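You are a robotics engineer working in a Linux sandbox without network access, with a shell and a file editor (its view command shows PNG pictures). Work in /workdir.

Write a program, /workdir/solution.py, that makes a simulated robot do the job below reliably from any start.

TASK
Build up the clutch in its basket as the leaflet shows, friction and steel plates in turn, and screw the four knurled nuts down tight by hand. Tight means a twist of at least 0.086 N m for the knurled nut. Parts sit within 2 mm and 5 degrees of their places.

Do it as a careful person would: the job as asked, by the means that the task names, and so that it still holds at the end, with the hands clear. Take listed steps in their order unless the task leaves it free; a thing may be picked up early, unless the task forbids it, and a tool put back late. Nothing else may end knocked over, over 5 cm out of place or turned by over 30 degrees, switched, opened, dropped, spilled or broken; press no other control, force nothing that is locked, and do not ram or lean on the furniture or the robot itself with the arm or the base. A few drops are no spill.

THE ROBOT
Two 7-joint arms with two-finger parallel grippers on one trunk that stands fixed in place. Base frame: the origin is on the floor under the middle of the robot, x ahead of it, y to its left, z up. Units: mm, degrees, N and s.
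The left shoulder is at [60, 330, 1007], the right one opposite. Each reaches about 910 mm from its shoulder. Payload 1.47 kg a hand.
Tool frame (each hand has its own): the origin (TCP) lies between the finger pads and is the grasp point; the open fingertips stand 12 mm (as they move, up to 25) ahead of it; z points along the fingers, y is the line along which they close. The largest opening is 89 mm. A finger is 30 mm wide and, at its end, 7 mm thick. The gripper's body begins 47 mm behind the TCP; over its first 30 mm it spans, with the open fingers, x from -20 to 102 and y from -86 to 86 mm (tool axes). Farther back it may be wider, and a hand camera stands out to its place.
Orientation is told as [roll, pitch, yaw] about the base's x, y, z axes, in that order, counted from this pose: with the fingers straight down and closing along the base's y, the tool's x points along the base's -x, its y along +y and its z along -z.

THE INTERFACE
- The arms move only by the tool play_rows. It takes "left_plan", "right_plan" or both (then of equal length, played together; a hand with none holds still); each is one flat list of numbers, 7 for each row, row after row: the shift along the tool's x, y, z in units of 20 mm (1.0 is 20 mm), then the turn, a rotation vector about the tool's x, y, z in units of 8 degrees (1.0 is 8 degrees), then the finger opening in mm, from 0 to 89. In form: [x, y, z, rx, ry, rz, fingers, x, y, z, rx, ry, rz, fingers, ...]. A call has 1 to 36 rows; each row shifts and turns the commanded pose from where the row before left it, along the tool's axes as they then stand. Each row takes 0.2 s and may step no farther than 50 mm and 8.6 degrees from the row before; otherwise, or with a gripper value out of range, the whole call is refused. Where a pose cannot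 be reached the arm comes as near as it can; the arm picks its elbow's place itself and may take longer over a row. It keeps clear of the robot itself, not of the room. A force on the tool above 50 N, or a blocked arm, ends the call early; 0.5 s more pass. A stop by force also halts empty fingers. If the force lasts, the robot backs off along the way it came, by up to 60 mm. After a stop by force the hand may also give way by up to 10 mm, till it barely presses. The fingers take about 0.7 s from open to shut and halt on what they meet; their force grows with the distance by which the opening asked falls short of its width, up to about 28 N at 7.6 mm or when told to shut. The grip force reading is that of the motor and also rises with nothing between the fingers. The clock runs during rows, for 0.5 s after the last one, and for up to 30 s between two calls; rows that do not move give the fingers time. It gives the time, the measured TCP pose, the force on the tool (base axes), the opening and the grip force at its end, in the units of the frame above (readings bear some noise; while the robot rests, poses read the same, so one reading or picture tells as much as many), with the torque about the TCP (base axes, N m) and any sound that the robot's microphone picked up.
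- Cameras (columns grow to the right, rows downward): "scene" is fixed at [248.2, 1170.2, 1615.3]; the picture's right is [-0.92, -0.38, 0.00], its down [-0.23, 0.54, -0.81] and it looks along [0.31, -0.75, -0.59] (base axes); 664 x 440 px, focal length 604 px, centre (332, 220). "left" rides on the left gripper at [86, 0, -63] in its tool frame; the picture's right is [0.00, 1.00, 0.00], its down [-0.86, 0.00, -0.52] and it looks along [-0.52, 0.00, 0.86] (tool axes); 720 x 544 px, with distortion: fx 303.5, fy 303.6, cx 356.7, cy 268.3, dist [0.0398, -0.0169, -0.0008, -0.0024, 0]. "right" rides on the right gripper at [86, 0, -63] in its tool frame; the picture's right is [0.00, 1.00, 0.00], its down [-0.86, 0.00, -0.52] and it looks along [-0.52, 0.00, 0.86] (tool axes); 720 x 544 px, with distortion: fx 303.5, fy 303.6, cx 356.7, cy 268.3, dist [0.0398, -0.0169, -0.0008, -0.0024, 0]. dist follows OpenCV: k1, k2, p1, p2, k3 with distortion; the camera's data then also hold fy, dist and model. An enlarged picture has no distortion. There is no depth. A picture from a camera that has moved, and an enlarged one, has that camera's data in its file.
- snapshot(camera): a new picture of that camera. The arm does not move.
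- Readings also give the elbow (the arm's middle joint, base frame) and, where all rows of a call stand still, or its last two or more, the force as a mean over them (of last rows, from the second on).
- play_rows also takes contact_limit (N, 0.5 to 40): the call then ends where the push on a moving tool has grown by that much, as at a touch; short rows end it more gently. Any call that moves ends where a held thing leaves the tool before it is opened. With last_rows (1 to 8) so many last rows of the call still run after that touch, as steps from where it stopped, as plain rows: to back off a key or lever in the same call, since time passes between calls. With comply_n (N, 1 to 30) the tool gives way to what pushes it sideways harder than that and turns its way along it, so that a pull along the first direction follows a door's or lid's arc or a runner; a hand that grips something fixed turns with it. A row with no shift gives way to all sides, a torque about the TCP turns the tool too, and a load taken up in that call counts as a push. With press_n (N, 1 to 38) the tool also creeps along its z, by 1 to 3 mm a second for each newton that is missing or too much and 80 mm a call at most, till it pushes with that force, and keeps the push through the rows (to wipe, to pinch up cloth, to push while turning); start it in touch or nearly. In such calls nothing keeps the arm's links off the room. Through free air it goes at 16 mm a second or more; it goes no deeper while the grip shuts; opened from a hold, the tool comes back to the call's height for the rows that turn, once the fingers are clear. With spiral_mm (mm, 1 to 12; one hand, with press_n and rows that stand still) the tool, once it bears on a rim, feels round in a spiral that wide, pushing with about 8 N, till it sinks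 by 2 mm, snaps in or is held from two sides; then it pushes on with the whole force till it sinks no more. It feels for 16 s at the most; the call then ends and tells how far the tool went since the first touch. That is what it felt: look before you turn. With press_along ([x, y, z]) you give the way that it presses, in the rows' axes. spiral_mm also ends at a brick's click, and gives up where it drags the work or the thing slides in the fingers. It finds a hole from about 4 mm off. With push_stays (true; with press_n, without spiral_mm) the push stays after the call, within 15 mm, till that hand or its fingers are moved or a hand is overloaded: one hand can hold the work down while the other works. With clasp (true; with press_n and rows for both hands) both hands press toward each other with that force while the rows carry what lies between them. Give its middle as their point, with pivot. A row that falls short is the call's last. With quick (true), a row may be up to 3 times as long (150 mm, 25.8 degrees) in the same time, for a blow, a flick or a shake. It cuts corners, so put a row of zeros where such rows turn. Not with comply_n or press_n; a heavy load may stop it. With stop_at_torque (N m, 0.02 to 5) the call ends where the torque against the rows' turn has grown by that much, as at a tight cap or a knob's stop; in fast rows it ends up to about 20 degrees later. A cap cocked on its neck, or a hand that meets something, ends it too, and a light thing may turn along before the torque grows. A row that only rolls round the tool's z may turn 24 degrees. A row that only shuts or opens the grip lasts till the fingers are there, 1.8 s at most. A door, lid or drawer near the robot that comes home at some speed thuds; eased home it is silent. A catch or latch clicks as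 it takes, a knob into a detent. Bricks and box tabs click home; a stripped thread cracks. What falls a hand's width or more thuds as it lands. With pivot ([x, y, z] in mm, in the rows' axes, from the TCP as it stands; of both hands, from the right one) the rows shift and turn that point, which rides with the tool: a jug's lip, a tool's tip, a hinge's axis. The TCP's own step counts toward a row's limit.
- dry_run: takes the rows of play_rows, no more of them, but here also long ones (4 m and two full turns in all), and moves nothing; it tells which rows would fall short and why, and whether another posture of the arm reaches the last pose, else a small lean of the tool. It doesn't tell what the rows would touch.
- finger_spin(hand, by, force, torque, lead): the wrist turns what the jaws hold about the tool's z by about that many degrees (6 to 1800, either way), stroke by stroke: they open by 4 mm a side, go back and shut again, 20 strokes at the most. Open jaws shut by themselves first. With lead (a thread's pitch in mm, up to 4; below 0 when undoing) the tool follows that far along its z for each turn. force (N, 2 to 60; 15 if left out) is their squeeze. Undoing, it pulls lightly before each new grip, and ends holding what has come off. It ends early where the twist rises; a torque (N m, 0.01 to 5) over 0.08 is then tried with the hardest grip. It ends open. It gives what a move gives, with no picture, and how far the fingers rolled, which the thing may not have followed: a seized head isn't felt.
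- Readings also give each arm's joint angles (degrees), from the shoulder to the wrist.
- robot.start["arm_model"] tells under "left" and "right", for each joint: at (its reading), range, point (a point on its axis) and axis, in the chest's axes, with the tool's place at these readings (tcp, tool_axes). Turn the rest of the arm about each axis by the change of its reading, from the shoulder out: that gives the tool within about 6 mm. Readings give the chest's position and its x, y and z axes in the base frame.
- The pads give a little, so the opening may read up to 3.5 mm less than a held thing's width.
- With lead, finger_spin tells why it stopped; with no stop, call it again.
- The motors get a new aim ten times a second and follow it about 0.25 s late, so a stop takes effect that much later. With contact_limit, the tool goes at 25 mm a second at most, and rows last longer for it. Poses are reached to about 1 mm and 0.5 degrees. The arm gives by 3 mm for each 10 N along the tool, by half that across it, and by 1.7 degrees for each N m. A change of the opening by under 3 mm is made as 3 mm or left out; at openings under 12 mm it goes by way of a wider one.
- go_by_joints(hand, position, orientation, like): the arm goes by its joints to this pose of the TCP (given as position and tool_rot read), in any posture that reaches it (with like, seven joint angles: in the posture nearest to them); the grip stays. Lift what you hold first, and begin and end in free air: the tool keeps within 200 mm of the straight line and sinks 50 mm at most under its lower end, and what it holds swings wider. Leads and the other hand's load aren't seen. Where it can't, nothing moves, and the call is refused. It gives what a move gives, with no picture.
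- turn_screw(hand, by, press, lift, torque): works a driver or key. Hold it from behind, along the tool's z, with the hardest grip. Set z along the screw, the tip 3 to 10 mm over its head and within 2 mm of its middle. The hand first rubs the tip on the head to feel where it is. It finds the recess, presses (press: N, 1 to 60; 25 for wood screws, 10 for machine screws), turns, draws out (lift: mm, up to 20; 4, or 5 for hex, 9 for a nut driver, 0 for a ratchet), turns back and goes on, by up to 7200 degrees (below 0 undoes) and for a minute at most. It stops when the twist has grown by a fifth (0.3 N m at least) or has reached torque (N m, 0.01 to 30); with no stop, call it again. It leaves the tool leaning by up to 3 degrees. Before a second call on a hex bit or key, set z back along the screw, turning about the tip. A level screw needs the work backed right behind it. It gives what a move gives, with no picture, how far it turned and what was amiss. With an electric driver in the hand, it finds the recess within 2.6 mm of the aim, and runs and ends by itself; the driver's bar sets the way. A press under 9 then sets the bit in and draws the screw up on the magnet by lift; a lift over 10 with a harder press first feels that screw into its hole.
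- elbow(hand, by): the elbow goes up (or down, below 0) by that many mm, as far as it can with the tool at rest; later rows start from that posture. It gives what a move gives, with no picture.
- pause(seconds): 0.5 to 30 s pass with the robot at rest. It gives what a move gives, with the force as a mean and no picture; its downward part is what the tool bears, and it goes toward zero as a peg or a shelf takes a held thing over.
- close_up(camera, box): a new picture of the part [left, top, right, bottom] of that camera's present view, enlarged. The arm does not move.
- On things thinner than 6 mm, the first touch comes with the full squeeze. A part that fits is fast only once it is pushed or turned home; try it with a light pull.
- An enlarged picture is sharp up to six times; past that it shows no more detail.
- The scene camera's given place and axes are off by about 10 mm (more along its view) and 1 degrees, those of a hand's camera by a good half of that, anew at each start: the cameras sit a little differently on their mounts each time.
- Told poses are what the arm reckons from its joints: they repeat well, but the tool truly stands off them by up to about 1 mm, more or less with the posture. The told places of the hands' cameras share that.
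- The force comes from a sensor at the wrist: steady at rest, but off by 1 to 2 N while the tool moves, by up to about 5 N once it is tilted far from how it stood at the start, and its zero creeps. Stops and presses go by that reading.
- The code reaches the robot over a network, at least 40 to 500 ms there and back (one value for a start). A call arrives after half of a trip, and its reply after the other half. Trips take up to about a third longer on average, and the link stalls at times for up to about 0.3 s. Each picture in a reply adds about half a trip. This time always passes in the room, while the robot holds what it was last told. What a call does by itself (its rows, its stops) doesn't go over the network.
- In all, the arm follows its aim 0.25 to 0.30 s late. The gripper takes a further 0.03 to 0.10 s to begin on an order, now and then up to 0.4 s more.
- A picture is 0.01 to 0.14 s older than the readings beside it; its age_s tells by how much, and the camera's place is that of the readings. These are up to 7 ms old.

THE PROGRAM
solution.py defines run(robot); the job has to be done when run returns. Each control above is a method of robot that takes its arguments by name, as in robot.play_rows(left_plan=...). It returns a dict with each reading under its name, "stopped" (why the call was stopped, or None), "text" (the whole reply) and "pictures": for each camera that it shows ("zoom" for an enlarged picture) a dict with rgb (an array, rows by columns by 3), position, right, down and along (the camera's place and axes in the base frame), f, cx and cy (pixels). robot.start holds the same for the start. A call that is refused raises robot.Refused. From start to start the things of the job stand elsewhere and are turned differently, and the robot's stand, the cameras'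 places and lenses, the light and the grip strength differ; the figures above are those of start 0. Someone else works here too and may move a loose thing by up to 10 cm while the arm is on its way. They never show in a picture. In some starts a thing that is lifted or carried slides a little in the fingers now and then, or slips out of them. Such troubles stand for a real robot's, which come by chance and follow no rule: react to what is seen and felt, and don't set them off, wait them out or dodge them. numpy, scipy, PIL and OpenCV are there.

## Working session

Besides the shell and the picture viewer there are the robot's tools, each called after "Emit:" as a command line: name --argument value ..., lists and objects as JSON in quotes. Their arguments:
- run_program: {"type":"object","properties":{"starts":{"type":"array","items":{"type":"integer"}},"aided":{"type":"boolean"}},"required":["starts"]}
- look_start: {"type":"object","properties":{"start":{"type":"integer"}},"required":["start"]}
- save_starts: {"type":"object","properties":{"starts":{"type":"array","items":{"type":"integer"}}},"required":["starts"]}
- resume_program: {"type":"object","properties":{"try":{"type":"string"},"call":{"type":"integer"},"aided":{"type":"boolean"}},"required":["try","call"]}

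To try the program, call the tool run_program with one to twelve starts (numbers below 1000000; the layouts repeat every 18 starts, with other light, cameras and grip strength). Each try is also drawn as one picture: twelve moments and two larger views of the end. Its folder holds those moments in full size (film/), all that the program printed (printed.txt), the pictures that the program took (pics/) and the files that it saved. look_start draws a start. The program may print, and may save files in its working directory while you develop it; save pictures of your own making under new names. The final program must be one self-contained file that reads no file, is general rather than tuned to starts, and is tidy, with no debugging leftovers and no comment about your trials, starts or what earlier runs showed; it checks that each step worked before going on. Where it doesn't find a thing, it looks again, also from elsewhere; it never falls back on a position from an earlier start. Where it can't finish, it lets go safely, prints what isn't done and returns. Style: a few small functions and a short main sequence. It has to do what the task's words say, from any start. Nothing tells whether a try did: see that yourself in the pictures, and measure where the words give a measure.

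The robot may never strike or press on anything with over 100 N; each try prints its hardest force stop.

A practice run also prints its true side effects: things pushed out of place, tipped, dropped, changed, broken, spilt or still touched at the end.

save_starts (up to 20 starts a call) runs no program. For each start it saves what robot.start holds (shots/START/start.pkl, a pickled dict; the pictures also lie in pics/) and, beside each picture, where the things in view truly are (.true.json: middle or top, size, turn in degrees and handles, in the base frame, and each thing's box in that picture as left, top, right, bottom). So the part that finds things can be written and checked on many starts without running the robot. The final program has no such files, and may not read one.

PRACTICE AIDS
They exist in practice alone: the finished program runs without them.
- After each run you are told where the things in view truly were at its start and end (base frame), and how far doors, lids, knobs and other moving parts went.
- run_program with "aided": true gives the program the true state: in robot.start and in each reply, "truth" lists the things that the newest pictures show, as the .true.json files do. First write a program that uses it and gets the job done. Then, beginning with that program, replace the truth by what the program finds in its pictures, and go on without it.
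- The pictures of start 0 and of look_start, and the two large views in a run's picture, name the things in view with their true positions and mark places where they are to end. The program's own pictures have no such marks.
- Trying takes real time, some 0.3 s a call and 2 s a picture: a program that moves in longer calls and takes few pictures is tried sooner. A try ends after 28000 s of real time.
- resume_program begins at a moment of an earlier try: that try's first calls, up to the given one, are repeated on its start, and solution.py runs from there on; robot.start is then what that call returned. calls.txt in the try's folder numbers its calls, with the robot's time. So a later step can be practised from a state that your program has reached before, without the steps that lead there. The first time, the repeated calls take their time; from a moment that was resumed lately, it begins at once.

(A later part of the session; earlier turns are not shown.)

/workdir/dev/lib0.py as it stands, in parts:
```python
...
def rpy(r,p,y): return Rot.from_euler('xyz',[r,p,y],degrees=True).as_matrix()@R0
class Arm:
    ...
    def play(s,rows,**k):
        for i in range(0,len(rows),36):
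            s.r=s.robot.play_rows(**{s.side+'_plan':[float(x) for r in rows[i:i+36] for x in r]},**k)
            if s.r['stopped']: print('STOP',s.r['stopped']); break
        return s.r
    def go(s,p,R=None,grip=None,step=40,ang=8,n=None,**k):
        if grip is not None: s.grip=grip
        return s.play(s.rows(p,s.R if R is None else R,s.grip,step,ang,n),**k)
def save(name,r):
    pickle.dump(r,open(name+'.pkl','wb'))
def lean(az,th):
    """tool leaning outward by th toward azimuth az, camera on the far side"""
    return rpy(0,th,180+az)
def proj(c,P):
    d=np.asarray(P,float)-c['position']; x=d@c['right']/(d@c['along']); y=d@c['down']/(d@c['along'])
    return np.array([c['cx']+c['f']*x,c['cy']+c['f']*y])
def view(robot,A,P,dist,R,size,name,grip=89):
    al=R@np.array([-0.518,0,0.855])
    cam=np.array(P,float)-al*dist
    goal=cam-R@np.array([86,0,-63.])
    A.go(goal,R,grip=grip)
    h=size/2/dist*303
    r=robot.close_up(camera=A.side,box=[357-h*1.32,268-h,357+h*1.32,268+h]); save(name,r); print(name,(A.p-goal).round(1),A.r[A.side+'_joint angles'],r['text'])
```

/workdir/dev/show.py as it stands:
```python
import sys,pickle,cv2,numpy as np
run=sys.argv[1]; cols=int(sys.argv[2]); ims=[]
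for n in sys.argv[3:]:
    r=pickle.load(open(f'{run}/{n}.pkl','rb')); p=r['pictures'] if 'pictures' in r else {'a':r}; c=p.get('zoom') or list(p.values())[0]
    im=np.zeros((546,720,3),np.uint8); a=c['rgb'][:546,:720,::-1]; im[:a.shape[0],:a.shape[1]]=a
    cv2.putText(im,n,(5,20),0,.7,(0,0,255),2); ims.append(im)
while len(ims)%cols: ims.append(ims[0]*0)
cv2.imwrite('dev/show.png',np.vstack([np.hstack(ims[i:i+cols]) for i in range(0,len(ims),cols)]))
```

View /workdir/dev/o.png

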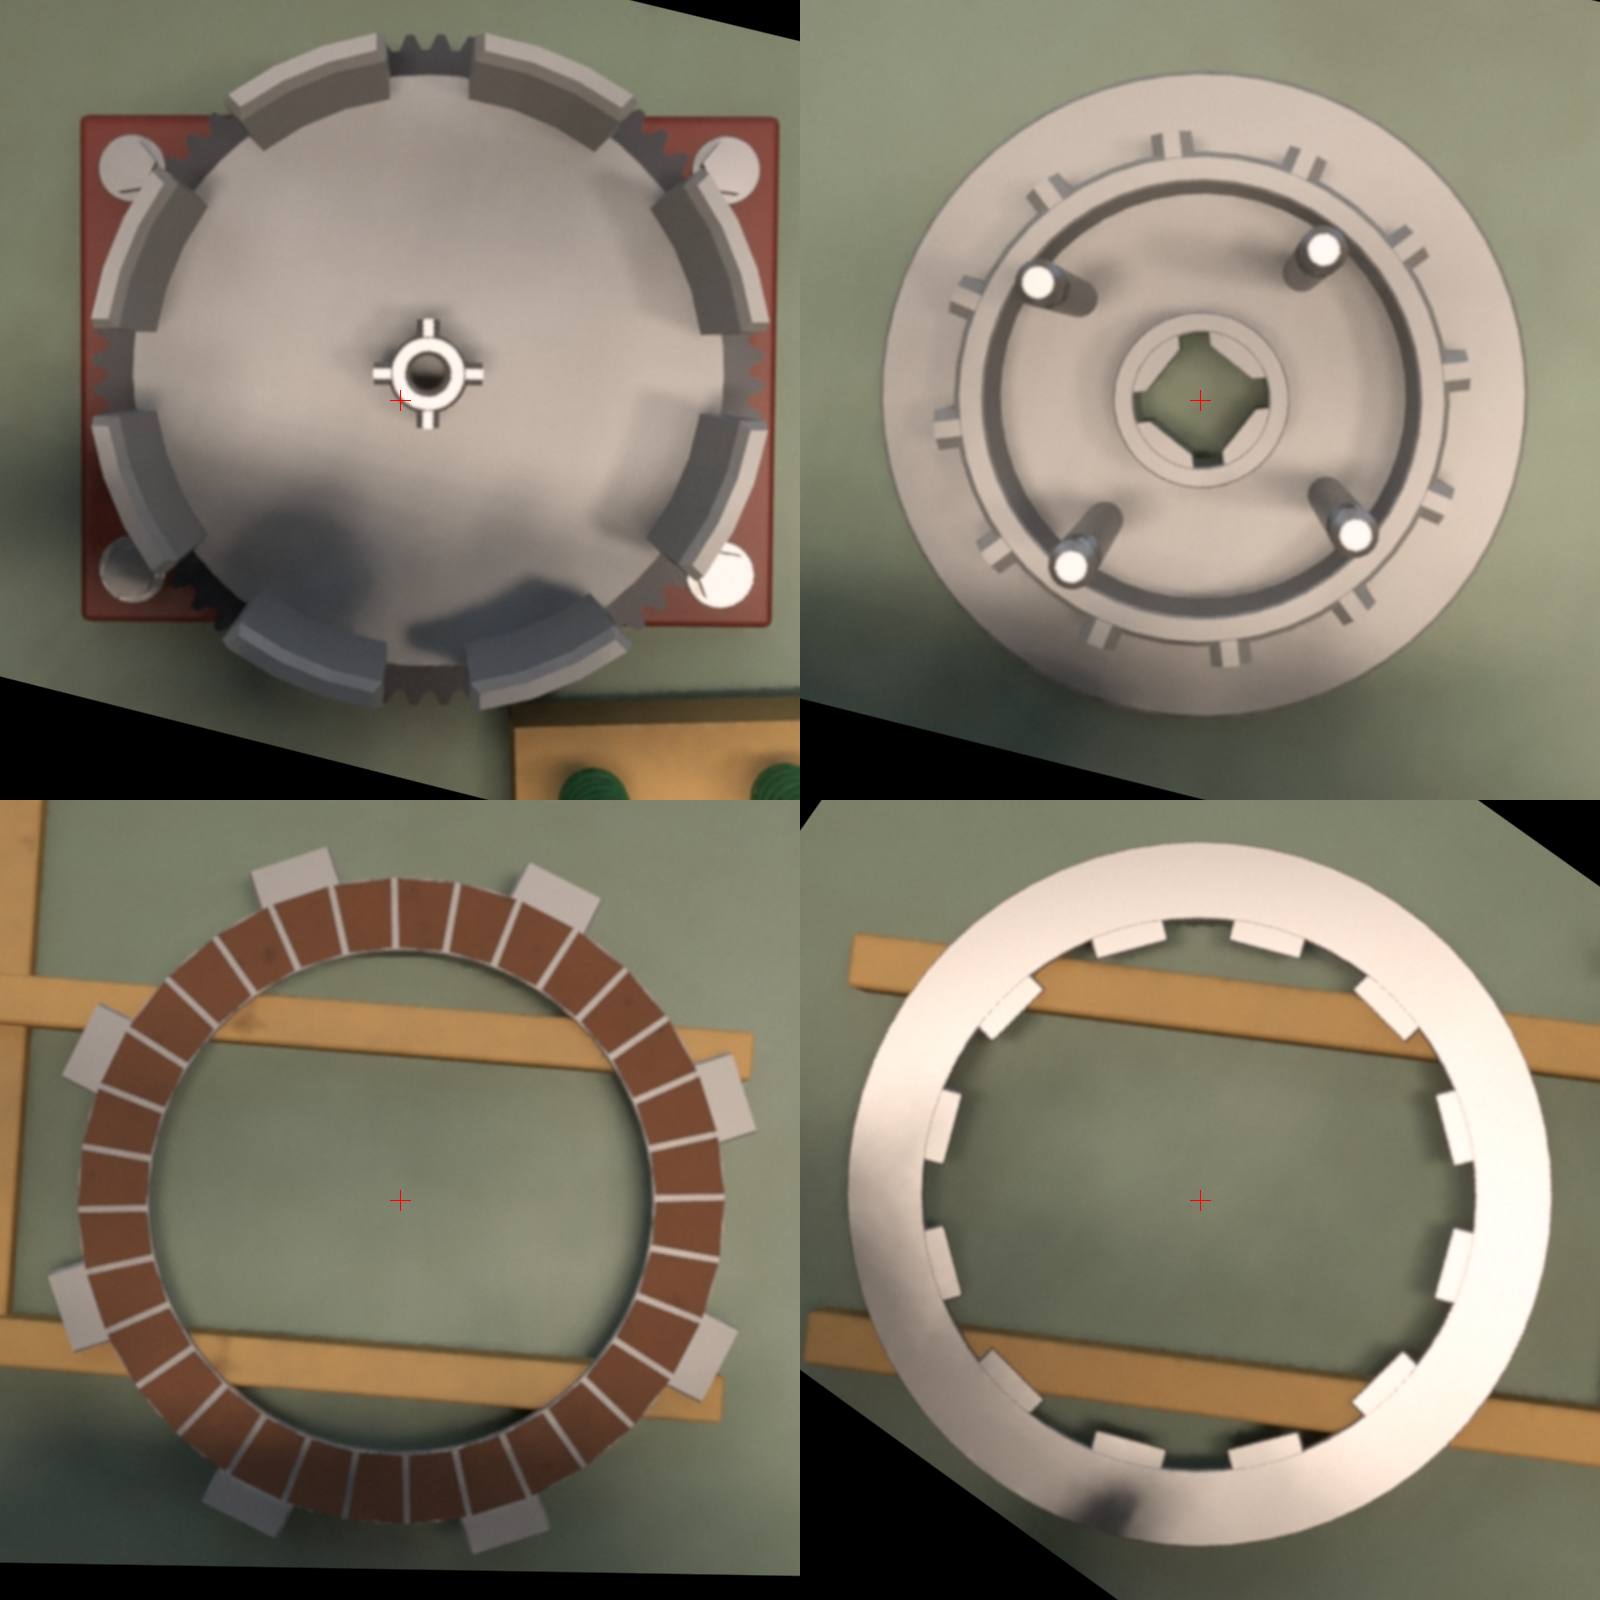

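```bash
cd /workdir; cat dev/lib0.py > solution.py; cat >> solution.py <<'E'
def err(A,p,R): return (A.p-p).round(2),Rot.from_matrix(A.R@R.T).as_rotvec(degrees=True).round(2)
def st(A,tag=''): print(tag,A.p,A.r[A.side+'_tool_rot'],'F',A.r[A.side+'_force'],A.r[A.side+'_moment'],'w',A.r[A.side+'_gripper_width'],A.r[A.side+'_grip_force'],A.r['stopped'],A.r['clock'])
def run(robot):
    L=Arm(robot,'left')
    L.go([520,330,1050],rpy(0,0,85)); L.go([600,300,1000],lean(-13,0),grip=89)
    p=np.array([784.6,160,860]); R=lean(-13,12)
    for i in range(6):
        L.go(p,R); print(i,*err(L,p,R),L.r['clock'])
    for i in range(3):
        L.play([[0,0,0,0,0,0,89]]); print('zero',*err(L,p,R))
    for i in range(6):
        L.play([[0,.2/20,0,0,0,0,89]]); print('y.2',*err(L,p,R))
    for i in range(6):
        L.play([[.2/20,0,0,0,0,0,89]]); print('x.2',*err(L,p,R))
    for i in range(4):
        L.play([[0,0,0,0,0,.2/8,89]]); print('rz.2',*err(L,p,R))
    L.r=robot.pause(seconds=2); print('pause',*err(L,p,R)); print(L.r['text'])
    # calibration views
    k=0
    for (P,dist,az,th,size) in [([784,160,785],150,-13,31,150),([784,160,785],330,-13,31,150),([784,160,785],160,-13,15,150),([784,160,785],200,-60,28,150),([784,160,785],200,35,28,150)]:
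        view(robot,L,P,dist,lean(az,th),size,f'b{k}'); k+=1
    k=0
    for (dist,az,th,off) in [(150,0,12,(0,0)),(330,0,12,(0,0)),(220,0,12,(0,70)),(220,0,12,(0,-70)),(220,0,12,(70,0)),(200,80,0,(0,0)),(200,-80,0,(0,0)),(200,0,-10,(0,0))]:
        Q=np.array([602,371,752.]); R=lean(az,th); al=R@np.array([-0.518,0,0.855])
        L.go(Q+[*off,0]-al*dist-R@np.array([86,0,-63.]),R)
        c=dict(position=L.p+L.R@[86,0,-63],right=L.R@[0,1,0],down=L.R@[-.855,0,-.518],along=L.R@[-.518,0,.855],f=303.5,cx=357,cy=268)
        u=proj(c,Q); h=72/dist*303
        save(f'f{k}',robot.close_up(camera='left',box=[u[0]-1.32*h,u[1]-h,u[0]+1.32*h,u[1]+h])); k+=1; print(L.r['left_joint angles'])
    # inside grip on a friction plate
    R=lean(0,10); z=R[:,2]
    tip=np.array([602,371,749-4.]); 
    L.go(tip-z*19+[0,0,40],R,grip=50); L.go(tip-z*19+[0,0,10],R); L.go(tip-z*19,R,contact_limit=8); L.go(tip-z*19,R); st(L,'down')
    save('g0',robot.snapshot(camera='left'))
    for g in (56,60,64,68,72):
        L.grip=g; L.play([[0,0,0,0,0,0,g]]*3); st(L,f'open{g}')
    save('g1',robot.snapshot(camera='left'))
    L.go(L.p+[0,0,40],R,step=10); st(L,'up')
    save('g2',robot.snapshot(camera='left')); print(L.r['truth'])
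    sc=robot.start['pictures']['scene']; u=proj(sc,L.p)
    save('g3',robot.close_up(camera='scene',box=[u[0]-66,u[1]-44,u[0]+66,u[1]+44]))
    L.go([660,300,860],lean(-30,10)); L.go([602,371,860],R);st(L,'shake')
    save('g4',robot.snapshot(camera='left'))
E
```

```text
(no output)
```

Emit:
run_program --starts '[0]' --aided true

```text
start 0: the program ran to its end; ended at 91 s after 71 calls; force stops 0; side effects: clutch plate is still touched; picture: runs/007_start0/film.png
truly, at the start (base frame, mm): clutch hub middle [611.0, 217.0, 769.0], turned -83.0 degrees; friction plate middle [602.0, 371.0, 751.0], turned -72.0 degrees; steel plate middle [618.0, -57.0, 750.0], turned -90.0 degrees; friction plate middle [612.0, 510.0, 751.0], turned -72.0 degrees; steel plate middle [602.0, -196.0, 750.0], turned -76.0 degrees; friction plate middle [745.0, 360.0, 751.0], turned -72.0 degrees; steel plate middle [761.0, -74.0, 750.0], turned -62.0 degrees; friction plate middle [756.0, 500.0, 751.0], turned -72.0 degrees; pressure plate middle [745.0, -213.0, 760.0], turned -87.0 degrees; clutch lifter middle [653.0, 83.0, 755.0], turned -88.0 degrees; clutch spring middle [654.0, 43.0, 770.0], turned -88.0 degrees; clutch spring middle [695.0, 124.0, 770.0], turned -88.0 degrees; clutch spring middle [697.0, 84.0, 770.0], turned -88.0 degrees; clutch spring middle [698.0, 44.0, 770.0], turned -88.0 degrees; knurled nut middle [607.0, 121.0, 765.0], turned -178.0 degrees; knurled nut middle [609.0, 81.0, 765.0], turned -178.0 degrees
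truly, at the end (base frame, mm): clutch hub middle [611.0, 217.0, 769.0], turned -83.0 degrees; friction plate middle [604.0, 370.0, 849.0], turned -72.0 degrees; steel plate middle [618.0, -57.0, 750.0], turned -90.0 degrees; friction plate middle [612.0, 510.0, 751.0], turned -72.0 degrees; steel plate middle [602.0, -196.0, 750.0], turned -76.0 degrees; friction plate middle [745.0, 360.0, 751.0], turned -72.0 degrees; steel plate middle [761.0, -74.0, 750.0], turned -62.0 degrees; friction plate middle [756.0, 500.0, 751.0], turned -72.0 degrees; pressure plate middle [745.0, -213.0, 760.0], turned -87.0 degrees; clutch lifter middle [653.0, 83.0, 755.0], turned -88.0 degrees; clutch spring middle [654.0, 43.0, 770.0], turned -88.0 degrees; clutch spring middle [695.0, 124.0, 770.0], turned -88.0 degrees; clutch spring middle [697.0, 84.0, 770.0], turned -88.0 degrees; clutch spring middle [698.0, 44.0, 770.0], turned -88.0 degrees; knurled nut middle [607.0, 121.0, 765.0], turned -178.0 degrees; knurled nut middle [609.0, 81.0, 765.0], turned -178.0 degrees
[598.4 371.4 802.4] [-0.1, 10.0, 180.0] F [-0.3, -0.3, -0.4] [0.04, -0.06, 0.01] w 72.8 0.0 None 86.8
[{'name': 'clutch hub', 'centre': [611.0, 217.0, 769.0], 'size': [103.0, 103.0, 58.0], 'yaw': -83.0, 'tilt': 0, 'foot_top_z': [740.0, 798.0]}, {'name': 'friction plate', 'centre': [600.0, 371.0, 790.0], 'size': [115.0, 115.0, 3.0], 'yaw': -72.0, 'tilt': 0, 'foot_top_z': [788.0, 793.0]}, {'name': 'steel plate', 'centre': [618.0, -57.0, 750.0], 'size': [102.0, 102.0, 2.0], 'yaw': -90.0, 'tilt': 0, 'foot_top_z': [749.0, 751.0]}, {'name': 'friction plate', 'centre': [612.0, 510.0, 751.0], 'size': [115.0, 115.0, 3.0], 'yaw': -72.0, 'tilt': 0, 'foot_top_z': [749.0, 752.0]}, {'name': 'steel plate', 'centre': [602.0,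 -196.0, 750.0], 'size': [102.0, 102.0, 2.0], 'yaw': -76.0, 'tilt': 0, 'foot_top_z': [749.0, 751.0]}, {'name': 'friction plate', 'centre': [745.0, 360.0, 751.0], 'size': [115.0, 115.0, 3.0], 'yaw': -72.0, 'tilt': 0, 'foot_top_z': [749.0, 752.0]}, {'name': 'steel plate', 'centre': [761.0, -74.0, 750.0], 'size': [102.0, 102.0, 2.0], 'yaw': -62.0, 'tilt': 0, 'foot_top_z': [749.0, 751.0]}, {'name': 'friction plate', 'centre': [756.0, 500.0, 751.0], 'size': [115.0, 115.0, 3.0], 'yaw': -72.0, 'tilt': 0, 'foot_top_z': [749.0, 752.0]}, {'name': 'pressure plate', 'centre': [745.0, -213.0, 760.0], 'size': [102.0, 102.0, 22.0], 'yaw': -87.0, 'tilt': 0, 'foot_top_z': [749.0, 771.0]}, {'name': 'clutch lifter', 'centre': [653.0, 83.0, 755.0], 'size': [16.0, 16.0, 25.0], 'yaw': -88.0, 'tilt': 0, 'foot_top_z': [742.0, 767.0]}, {'name': 'clutch spring', 'centre': [654.0, 43.0, 770.0], 'size': [15.0, 15.0, 24.0], 'yaw': -88.0, 'tilt': 0, 'foot_top_z': [758.0, 782.0]}, {'name': 'clutch spring', 'centre': [695.0, 124.0, 770.0], 'size': [15.0, 15.0, 24.0], 'yaw': -88.0, 'tilt': 0, 'foot_top_z': [758.0, 782.0]}, {'name': 'clutch spring', 'centre': [697.0, 84.0, 770.0], 'size': [15.0, 15.0, 24.0], 'yaw': -88.0, 'tilt': 0, 'foot_top_z': [758.0, 782.0]}, {'name': 'clutch spring', 'centre': [698.0, 44.0, 770.0], 'size': [15.0, 15.0, 24.0], 'yaw': -88.0, 'tilt': 0, 'foot_top_z': [758.0, 782.0]}, {'name': 'knurled nut', 'centre': [607.0, 121.0, 765.0], 'size': [17.0, 17.0, 14.0], 'yaw': -178.0, 'tilt': 0, 'foot_top_z': [758.0, 772.0]}, {'name': 'knurled nut', 'centre': [609.0, 81.0, 765.0], 'size': [17.0, 17.0, 14.0], 'yaw': -178.0, 'tilt': 0, 'foot_top_z': [758.0, 772.0]}]
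shake [601.1 371.1 860.1] [0.0, 10.3, -179.8] F [-0.5, 0.0, -0.3] [0.01, -0.07, 0.01] w 72.8 0.0 None 91.0
```

```bash
cd /workdir; cut -c1-170 runs/007_start0/printed.txt | grep -v "^\[{" | grep -v "^right"; python3 dev/show.py runs/007_start0 2 g0 g1 g3 g4
```

```text
0 [ 0.7 -1.8  3.4] [-0.05 -0.19 -0.1 ] 8.0
1 [-0.2 -1.2 -1.7] [-0.14 -0.17 -0.12] 9.0
2 [-0.4  1.   0.4] [-0.16 -0.27 -0.12] 10.0
3 [ 0.2  0.2 -0.5] [ 0.21  0.46 -0.08] 11.0
4 [ 0.1 -0.3  0.5] [-0.16 -0.27  0.38] 12.0
5 [ 0.2 -0.3  0.4] [ 0.19 -0.04 -0.16] 12.9
zero [-0.2 -0.3 -0.2] [ 0.31  0.03 -0.14]
zero [-0.2 -0.2 -0.2] [ 0.31  0.03 -0.14]
zero [-0.2 -0.3 -0.2] [ 0.31  0.03 -0.14]
y.2 [-0.2 -0.3 -0.2] [ 0.31  0.03 -0.14]
y.2 [-0.2 -0.2 -0.2] [ 0.31  0.03 -0.14]
y.2 [-0.2 -0.2 -0.2] [ 0.31  0.03 -0.14]
y.2 [-0.2 -0.3 -0.2] [ 0.31  0.03 -0.14]
y.2 [ 0.7 -1.2  0. ] [ 0.31  0.03 -0.14]
y.2 [ 0.6 -1.2 -0.1] [ 0.31  0.03 -0.14]
x.2 [ 0.6 -1.2 -0.1] [ 0.31  0.03 -0.14]
x.2 [ 0.7 -1.2 -0.1] [ 0.31  0.03 -0.14]
x.2 [ 0.6 -1.2 -0.1] [ 0.31  0.03 -0.14]
x.2 [ 0.6 -1.2 -0.1] [ 0.31  0.03 -0.14]
x.2 [ 0.6 -1.2  0. ] [ 0.31  0.03 -0.14]
x.2 [ 0.7 -1.2 -0.1] [ 0.31  0.03 -0.14]
rz.2 [ 0.7 -1.2 -0.1] [ 0.31  0.03 -0.14]
rz.2 [ 0.9 -1.5  0. ] [ 0.31  0.03 -0.64]
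rz.2 [ 0.9 -1.5  0.2] [ 0.31  0.03 -0.64]
rz.2 [ 0.9 -1.5  0. ] [ 0.31  0.03 -1.14]
pause [ 0.9 -1.5  0.1] [ 0.31  0.03 -1.14]
clock: 34.3
left_position: [785.5, 158.5, 860.1]
left_tool_rot: [-0.3, 11.9, 165.8]
left_force: [-0.3, 0.0, 0.0]
left_mean force: [-0.28, -0.2, 0.02]
left_moment: [0.01, -0.04, 0.0]
left_gripper_width: 88.7
left_grip_force: 0.1
left_joint angles: [30.3, 60.7, -36.2, 52.7, 34.9, 63.1, -14.0]
left_elbow: [314.2, 218.0, 1113.0]
chest position: [0.1, 0.0, 1007.1]
chest axes: [[1.0, 0.0, 0.0], [0.0, 1.0, 0.0], [0.0, 0.0, 1.0]]
b0 [ 0.4 -0.1  0.3] [42.1, 43.8, -32.1, 95.5, 51.5, 20.4, -34.2] 1.82 times; it has an f, cx and cy of its own
b1 [ 0.5  0.2 -0.9] [49.7, 32.2, -47.0, 87.4, 34.8, 41.6, -19.7] 3.97 times; it has an f, cx and cy of its own
b2 [1.3 0.2 1.8] [37.6, 52.7, -38.7, 71.6, 38.1, 51.7, -18.4] 1.94 times; it has an f, cx and cy of its own
b3 [-0.5 -0.3 -0.4] [19.2, 45.4, -21.1, 72.7, 46.8, 55.7, -78.6] 2.42 times; it has an f, cx and cy of its own
b4 [ 0.   0.8 -0.6] [57.4, 61.8, -61.7, 73.0, 35.4, 52.0, 40.2] 2.42 times; it has an f, cx and cy of its own
[45.4, 26.1, -50.1, 125.0, 40.4, 31.5, -33.2]
[50.0, 22.6, -62.6, 102.0, 25.7, 57.2, -21.1]
[40.3, 25.3, -56.7, 115.6, 35.6, 43.0, -36.4]
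[59.4, 23.5, -59.5, 119.0, 30.8, 39.9, -18.2]
[38.1, 35.0, -50.2, 100.9, 37.4, 48.2, -27.5]
[48.2, 42.4, -66.4, 104.5, 43.6, 63.6, 45.9]
[31.7, 26.1, -38.4, 107.2, 19.8, 53.4, -95.9]
[30.2, 46.1, -48.9, 83.2, 32.1, 76.5, -22.8]
down [598.5 370.7 765. ] [-0.1, 10.0, -180.0] F [-1.3, 0.0, 4.7] [-0.01, 0.0, 0.03] w 49.9 0.1 None 76.4
open56 [598.2 370.6 764.9] [-0.1, 10.0, 180.0] F [-0.6, 0.0, -0.3] [0.01, -0.1, 0.01] w 55.1 0.0 None 78.8
open60 [598.2 370.6 764.9] [-0.1, 10.0, 180.0] F [-0.4, -0.2, -0.1] [0.02, -0.06, 0.02] w 60.0 0.1 None 80.3
open64 [598.2 370.7 765. ] [-0.1, 10.0, 180.0] F [-0.6, 0.1, 0.3] [0.01, -0.08, 0.01] w 63.5 0.2 None 81.7
open68 [598.2 370.7 764.9] [-0.1, 10.0, -180.0] F [-0.7, -0.2, -0.3] [0.04, -0.11, 0.02] w 67.3 0.0 None 83.3
open72 [598.2 370.8 764.8] [-0.1, 10.0, -180.0] F [-0.6, -0.3, -0.1] [0.06, -0.09, 0.02] w 72.8 0.0 None 84.9
up [598.4 371.4 802.4] [-0.1, 10.0, 180.0] F [-0.3, -0.3, -0.4] [0.04, -0.06, 0.01] w 72.8 0.0 None 86.8
shake [601.1 371.1 860.1] [0.0, 10.3, -179.8] F [-0.5, 0.0, -0.3] [0.01, -0.07, 0.01] w 72.8 0.0 None 91.0
```

View /workdir/dev/show.png

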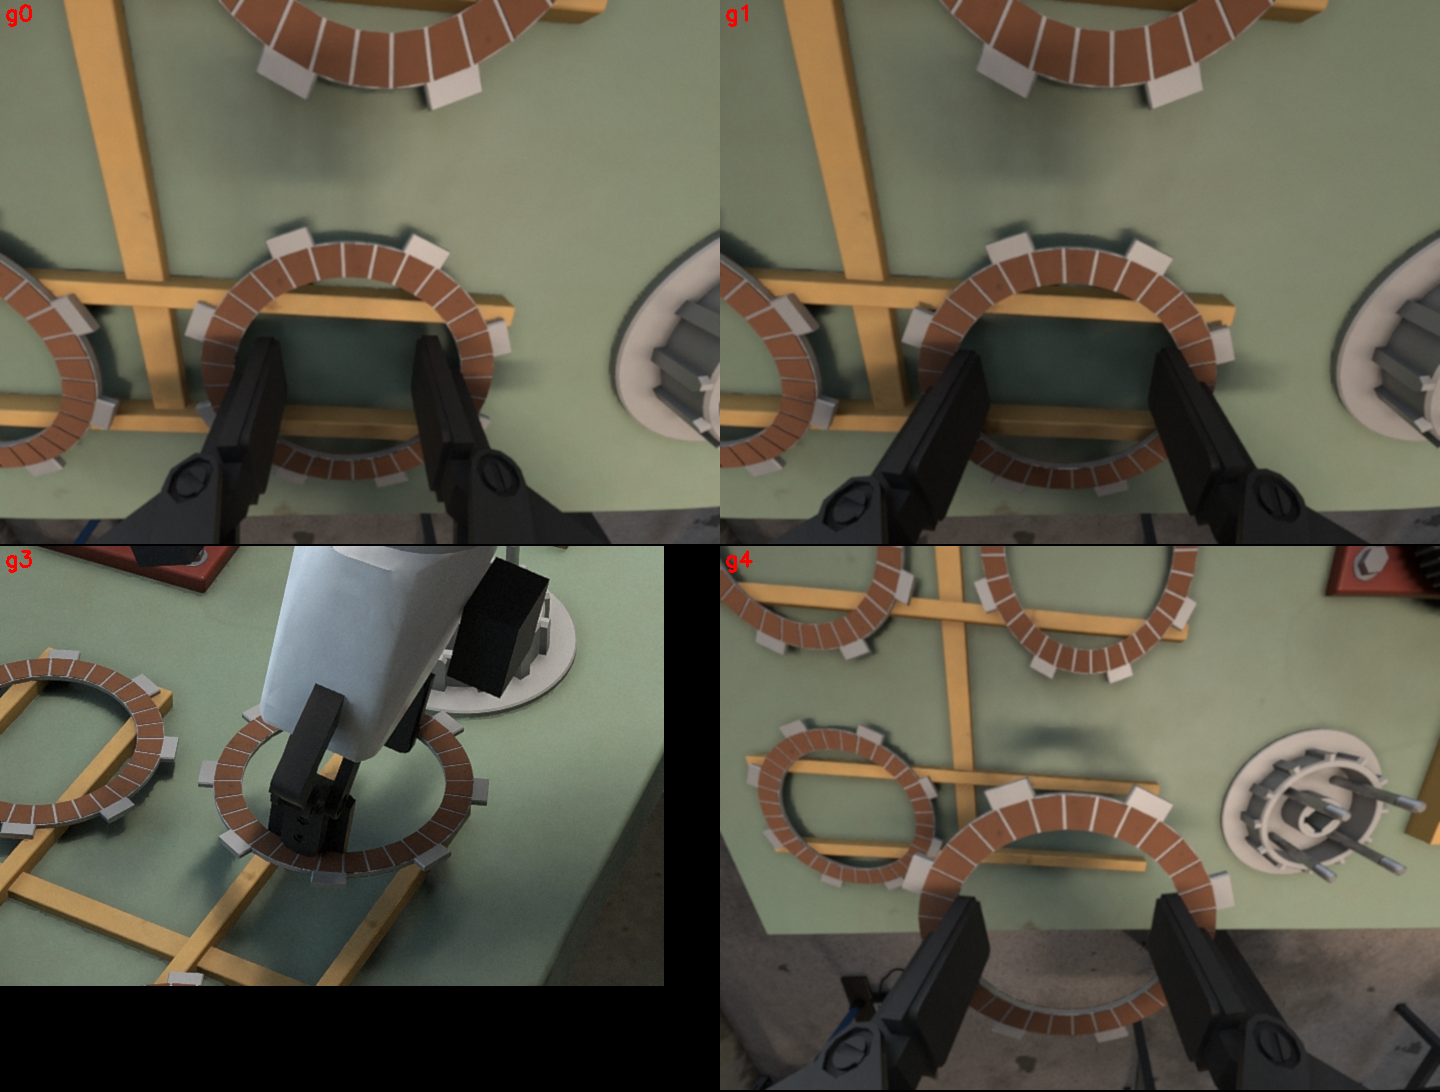

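```bash
cd /workdir; cat > dev/lib1.py <<'E'
import numpy as np, cv2, pickle, json
from scipy.spatial.transform import Rotation as Rot
R0=np.diag([-1.,1,-1])
def rpy(r,p,y): return Rot.from_euler('xyz',[r,p,y],degrees=True).as_matrix()@R0
def lean(az,th): return rpy(0,th,180+az)
class Arm:
    def __init__(s,robot,side):
        s.robot=robot; s.side=side; s.r=robot.start; s.grip=89.; s.cp=s.p; s.cR=s.R
    @property
    def p(s): return np.array(s.r[s.side+'_position'],float)
    @property
    def R(s): return rpy(*s.r[s.side+'_tool_rot'])
    def get(s,k): return s.r[s.side+'_'+k]
    def path(s,poses,settle=0,**k):
        rows=[]
        for q in poses:
            p,R=q[:2]
            if len(q)>2: s.grip=q[2]
            rows.append([*(s.cR.T@(p-s.cp)/20),*(Rot.from_matrix(s.cR.T@R).as_rotvec(degrees=True)/8),s.grip]); s.cp=np.array(p,float); s.cR=R
        rows+=[[0]*6+[s.grip]]*settle
        for i in range(0,len(rows),36):
            s.r=s.robot.play_rows(**{s.side+'_plan':[float(x) for r in rows[i:i+36] for x in r]},**k)
            if s.r['stopped']: print('STOP',s.r['stopped']); s.cp=s.p; s.cR=s.R; break
        return s.r
    def go(s,p,R=None,grip=None,step=40,ang=8,n=None,settle=0,**k):
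        if grip is not None: s.grip=grip
        R=s.cR if R is None else R; p=np.array(p,float)
        rv=Rot.from_matrix(s.cR.T@R).as_rotvec(degrees=True); d=p-s.cp
        n=n or int(max(1,np.ceil(np.linalg.norm(d)/step),np.ceil(np.linalg.norm(rv)/ang)))
        return s.path([(s.cp+d*i/n,s.cR@Rot.from_rotvec(rv*i/n,degrees=True).as_matrix()) for i in range(1,n+1)],settle,**k)
    def err(s): return (s.p-s.cp).round(2),Rot.from_matrix(s.R@s.cR.T).as_rotvec(degrees=True).round(2)
    def st(s,tag=''): print(tag,s.p,'err',*s.err(),'F',s.get('force'),s.get('moment'),'w',s.get('gripper_width'),s.get('grip_force'),s.r['stopped'],s.r['clock'])
def save(name,r):
    pickle.dump(r,open(name+'.pkl','wb'))
def proj(c,P):
    d=np.asarray(P,float)-c['position']; x=d@c['right']/(d@c['along']); y=d@c['down']/(d@c['along'])
    return np.array([c['cx']+c['f']*x,c['cy']+c['f']*y])
def zoom(A,Q,size,name):
    c=dict(position=A.p+A.R@[86,0,-63],right=A.R@[0,1,0],down=A.R@[-.855,0,-.518],along=A.R@[-.518,0,.855],f=303.5,cx=357,cy=268)
    u=proj(c,Q); h=min(size/2/((Q-c['position'])@c['along'])*303,271); u=np.clip(u,[1.32*h,h],[720-1.32*h,544-h])
    r=A.robot.close_up(camera=A.side,box=[u[0]-1.32*h,u[1]-h,u[0]+1.32*h,u[1]+h]); save(name,{**A.r,**r})
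def scene(A,Q,name):
    sc=A.robot.start['pictures']['scene']; u=proj(sc,Q)
    save(name,A.robot.close_up(camera='scene',box=[u[0]-66,u[1]-44,u[0]+66,u[1]+44]))
def truth(r,name,near):
    return min([t for t in r['truth'] if t['name']==name],key=lambda t:np.linalg.norm(np.array(t['centre'][:2])-near[:2]))
E
cat dev/lib1.py > solution.py; cat >> solution.py <<'E'
def run(robot):
    L=Arm(robot,'left')
    L.go([520,330,1050],rpy(0,0,85),settle=3); L.st(); L.go([600,300,1000],lean(-13,0),settle=3); L.st()
    p=np.array([784.6,160,860]); R=lean(-13,12)
    L.go(p,R); L.st('arrive')
    for i in range(3): L.path([],1); L.st('settle')
    rng=np.random.default_rng(0)
    for size in (0.4,0.8,1.2,1.6,2.5,4,8):
        for i in range(6):
            d=rng.normal(size=3); d*=size/np.linalg.norm(d); a=L.p
            L.go(L.cp+d,settle=2); print(size,'moved',np.linalg.norm(L.p-a).round(2),*L.err())
    for i in range(6):
        d=rng.normal(size=3); d*=12/np.linalg.norm(d)
        L.go(L.cp+d,n=6,settle=2); print('slow',*L.err())
    for i in range(6):
        d=rng.normal(size=3); d*=10/np.linalg.norm(d)
        L.go(L.cp+d,n=1,settle=2,contact_limit=5); print('cl',*L.err())
    for i in range(6):
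        L.go(L.cp+[0,0,-5],n=1,settle=2); print('dn',*L.err())
E
```

```text
(no output)
```

Emit:
run_program --starts '[0]'

```text
start 0: the program ran to its end; ended at 104 s after 66 calls; force stops 0; side effects: none; picture: runs/008_start0/film.png
truly, at the start (base frame, mm): clutch hub middle [611.0, 217.0, 769.0], turned -83.0 degrees; friction plate middle [602.0, 371.0, 751.0], turned -72.0 degrees; steel plate middle [618.0, -57.0, 750.0], turned -90.0 degrees; friction plate middle [612.0, 510.0, 751.0], turned -72.0 degrees; steel plate middle [602.0, -196.0, 750.0], turned -76.0 degrees; friction plate middle [745.0, 360.0, 751.0], turned -72.0 degrees; steel plate middle [761.0, -74.0, 750.0], turned -62.0 degrees; friction plate middle [756.0, 500.0, 751.0], turned -72.0 degrees; pressure plate middle [745.0, -213.0, 760.0], turned -87.0 degrees; clutch lifter middle [653.0, 83.0, 755.0], turned -88.0 degrees; clutch spring middle [654.0, 43.0, 770.0], turned -88.0 degrees; clutch spring middle [695.0, 124.0, 770.0], turned -88.0 degrees; clutch spring middle [697.0, 84.0, 770.0], turned -88.0 degrees; clutch spring middle [698.0, 44.0, 770.0], turned -88.0 degrees; knurled nut middle [607.0, 121.0, 765.0], turned -178.0 degrees; knurled nut middle [609.0, 81.0, 765.0], turned -178.0 degrees
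truly, at the end (base frame, mm): clutch hub middle [611.0, 217.0, 769.0], turned -83.0 degrees; friction plate middle [602.0, 371.0, 751.0], turned -72.0 degrees; steel plate middle [618.0, -57.0, 750.0], turned -90.0 degrees; friction plate middle [612.0, 510.0, 751.0], turned -72.0 degrees; steel plate middle [602.0, -196.0, 750.0], turned -76.0 degrees; friction plate middle [745.0, 360.0, 751.0], turned -72.0 degrees; steel plate middle [761.0, -74.0, 750.0], turned -62.0 degrees; friction plate middle [756.0, 500.0, 751.0], turned -72.0 degrees; pressure plate middle [745.0, -213.0, 760.0], turned -87.0 degrees; clutch lifter middle [653.0, 83.0, 755.0], turned -88.0 degrees; clutch spring middle [654.0, 43.0, 770.0], turned -88.0 degrees; clutch spring middle [695.0, 124.0, 770.0], turned -88.0 degrees; clutch spring middle [697.0, 84.0, 770.0], turned -88.0 degrees; clutch spring middle [698.0, 44.0, 770.0], turned -88.0 degrees; knurled nut middle [607.0, 121.0, 765.0], turned -178.0 degrees; knurled nut middle [609.0, 81.0, 765.0], turned -178.0 degrees
 1.44 [-0.26 -0.03  0.53] [-0.19  0.04 -0.14]
0.8 moved 0.1 [-0.79 -0.28  0.12] [-0.19  0.04 -0.14]
1.2 moved 1.1 [-0.03 -0.13  0.3 ] [-0.19  0.04 -0.14]
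1.2 moved 1.34 [-0.45 -0.62  0.27] [-0.19  0.04 -0.14]
1.2 moved 1.12 [-0.48 -0.71  0.07] [-0.19  0.04 -0.14]
1.2 moved 1.95 [0.28 0.08 0.21] [-0.19  0.04 -0.14]
1.2 moved 0.88 [ 0.12 -0.32 -0.18] [-0.19  0.04 -0.14]
1.2 moved 1.97 [-0.03  0.38  0.65] [-0.19  0.04 -0.14]
1.6 moved 1.57 [-0.07 -0.26  0.56] [-0.19  0.04 -0.14]
1.6 moved 1.47 [-0.2   0.08  0.26] [-0.19  0.04 -0.14]
1.6 moved 1.1 [ 0.43  0.25 -0.24] [-0.19  0.04 -0.14]
1.6 moved 1.97 [-0.25 -0.06  0.5 ] [-0.19  0.04 -0.14]
1.6 moved 1.78 [-0.33  0.36  0.13] [-0.19  0.04 -0.14]
1.6 moved 2.12 [-0.4  -0.37  0.85] [-0.19  0.04 -0.14]
2.5 moved 2.58 [ 0.15 -0.06  0.65] [-0.19  0.04 -0.14]
2.5 moved 2.56 [-0.17  0.19  0.42] [-0.19  0.04 -0.14]
2.5 moved 2.22 [ 0.07 -0.1   0.08] [-0.19  0.04 -0.14]
2.5 moved 1.96 [0.18 0.31 0.55] [-0.19  0.04 -0.14]
2.5 moved 2.56 [-0.05  0.09  0.41] [-0.19  0.04 -0.14]
2.5 moved 2.36 [-0.08  0.33  0.34] [-0.19  0.04 -0.14]
4 moved 3.04 [-0.59 -0.77  0.68] [-0.19  0.04 -0.14]
4 moved 3.92 [-0.41 -0.15  0.49] [-0.19  0.04 -0.14]
4 moved 3.8 [ 0.15 -0.16  0.83] [-0.19  0.04 -0.14]
4 moved 4.37 [-0.31  0.02  0.72] [-0.19  0.04 -0.14]
4 moved 4.11 [-0.44 -0.5   0.11] [-0.19  0.04 -0.14]
4 moved 3.48 [0.08 0.19 0.45] [-0.19  0.04 -0.14]
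8 moved 8.44 [-0.48 -0.22  0.63] [-0.19  0.04 -0.14]
8 moved 8.03 [-0.3  -0.52  0.44] [-0.19  0.04 -0.14]
8 moved 7.83 [-0.86 -0.56  0.46] [-0.19  0.04 -0.14]
8 moved 8.18 [-0.67 -0.15  0.28] [-0.19  0.04 -0.14]
8 moved 7.82 [-0.41 -0.68  0.55] [-0.19  0.04 -0.14]
8 moved 7.83 [ 0.   -0.22  0.14] [-0.19  0.04 -0.14]
slow [-0.61 -0.31  0.83] [-0.19  0.04 -0.14]
slow [ 0.28 -0.11  1.47] [-0.19  0.04 -0.14]
slow [-0.06 -1.    0.69] [-0.19  0.04 -0.14]
slow [ 0.07 -0.74  0.59] [-0.19  0.04 -0.14]
slow [ 0.43 -0.73  0.37] [-0.19  0.04 -0.14]
slow [ 0.16 -0.67  0.53] [-0.19  0.04 -0.14]
cl [ 0.43 -0.74  1.13] [-0.19  0.04 -0.14]
cl [-0.46 -0.59  0.93] [-0.19  0.04 -0.14]
cl [-0.25 -0.71  1.16] [-0.19  0.04 -0.14]
cl [-0.3  -0.44  1.21] [-0.19  0.04 -0.14]
cl [ 0.05 -0.68  0.57] [-0.19  0.04 -0.14]
cl [ 0.15 -0.85  0.77] [-0.19  0.04 -0.14]
dn [ 0.35 -0.95  0.37] [-0.19  0.04 -0.14]
dn [ 0.85 -0.95  0.27] [-0.19  0.04 -0.14]
dn [ 0.05 -1.05  0.47] [-0.19  0.04 -0.14]
dn [-0.15 -1.25  0.67] [-0.19  0.04 -0.14]
dn [ 0.35 -0.55  0.67] [-0.19  0.04 -0.14]
dn [ 0.15 -0.85  0.77] [-0.19  0.04 -0.14]
```

```bash
cd /workdir; cat dev/lib1.py > solution.py; cat >> solution.py <<'E'
def run(robot):
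    L=Arm(robot,'left')
    L.go([520,330,1050],rpy(0,0,85),settle=3); L.go([600,300,1000],lean(-13,0),settle=3)
    p=np.array([784.6,160,860]); R=lean(-13,12)
    L.go(p,R,settle=4)
    rng=np.random.default_rng(0); log=[]
    def mv(d,tag,**k):
        a=L.p; L.go(L.cp+d,settle=2,**k); log.append((tag,d,L.p-a,L.p-L.cp,L.R,L.p))
    for ax in range(3):
        for s in (3,-3,3,-3,3.3,3.3,-3.3,-3.3,1,1,1,1,.5,.5,.5,.5,.5,.5): mv(R[:,ax]*s,f't{ax}')
    for ax in range(3):
        for s in (3,-3,3,-3,3.3,3.3,-3.3,-3.3): mv(np.eye(3)[ax]*s,f'b{ax}')
    save('log',log)
E
```

```text
(no output)
```

Emit:
run_program --starts '[0]'

```text
start 0: the program ran to its end; ended at 118 s after 81 calls; force stops 0; side effects: none; picture: runs/009_start0/film.png
truly, at the start (base frame, mm): clutch hub middle [611.0, 217.0, 769.0], turned -83.0 degrees; friction plate middle [602.0, 371.0, 751.0], turned -72.0 degrees; steel plate middle [618.0, -57.0, 750.0], turned -90.0 degrees; friction plate middle [612.0, 510.0, 751.0], turned -72.0 degrees; steel plate middle [602.0, -196.0, 750.0], turned -76.0 degrees; friction plate middle [745.0, 360.0, 751.0], turned -72.0 degrees; steel plate middle [761.0, -74.0, 750.0], turned -62.0 degrees; friction plate middle [756.0, 500.0, 751.0], turned -72.0 degrees; pressure plate middle [745.0, -213.0, 760.0], turned -87.0 degrees; clutch lifter middle [653.0, 83.0, 755.0], turned -88.0 degrees; clutch spring middle [654.0, 43.0, 770.0], turned -88.0 degrees; clutch spring middle [695.0, 124.0, 770.0], turned -88.0 degrees; clutch spring middle [697.0, 84.0, 770.0], turned -88.0 degrees; clutch spring middle [698.0, 44.0, 770.0], turned -88.0 degrees; knurled nut middle [607.0, 121.0, 765.0], turned -178.0 degrees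; knurled nut middle [609.0, 81.0, 765.0], turned -178.0 degrees
truly, at the end (base frame, mm): clutch hub middle [611.0, 217.0, 769.0], turned -83.0 degrees; friction plate middle [602.0, 371.0, 751.0], turned -72.0 degrees; steel plate middle [618.0, -57.0, 750.0], turned -90.0 degrees; friction plate middle [612.0, 510.0, 751.0], turned -72.0 degrees; steel plate middle [602.0, -196.0, 750.0], turned -76.0 degrees; friction plate middle [745.0, 360.0, 751.0], turned -72.0 degrees; steel plate middle [761.0, -74.0, 750.0], turned -62.0 degrees; friction plate middle [756.0, 500.0, 751.0], turned -72.0 degrees; pressure plate middle [745.0, -213.0, 760.0], turned -87.0 degrees; clutch lifter middle [653.0, 83.0, 755.0], turned -88.0 degrees; clutch spring middle [654.0, 43.0, 770.0], turned -88.0 degrees; clutch spring middle [695.0, 124.0, 770.0], turned -88.0 degrees; clutch spring middle [697.0, 84.0, 770.0], turned -88.0 degrees; clutch spring middle [698.0, 44.0, 770.0], turned -88.0 degrees; knurled nut middle [607.0, 121.0, 765.0], turned -178.0 degrees; knurled nut middle [609.0, 81.0, 765.0], turned -178.0 degrees
```

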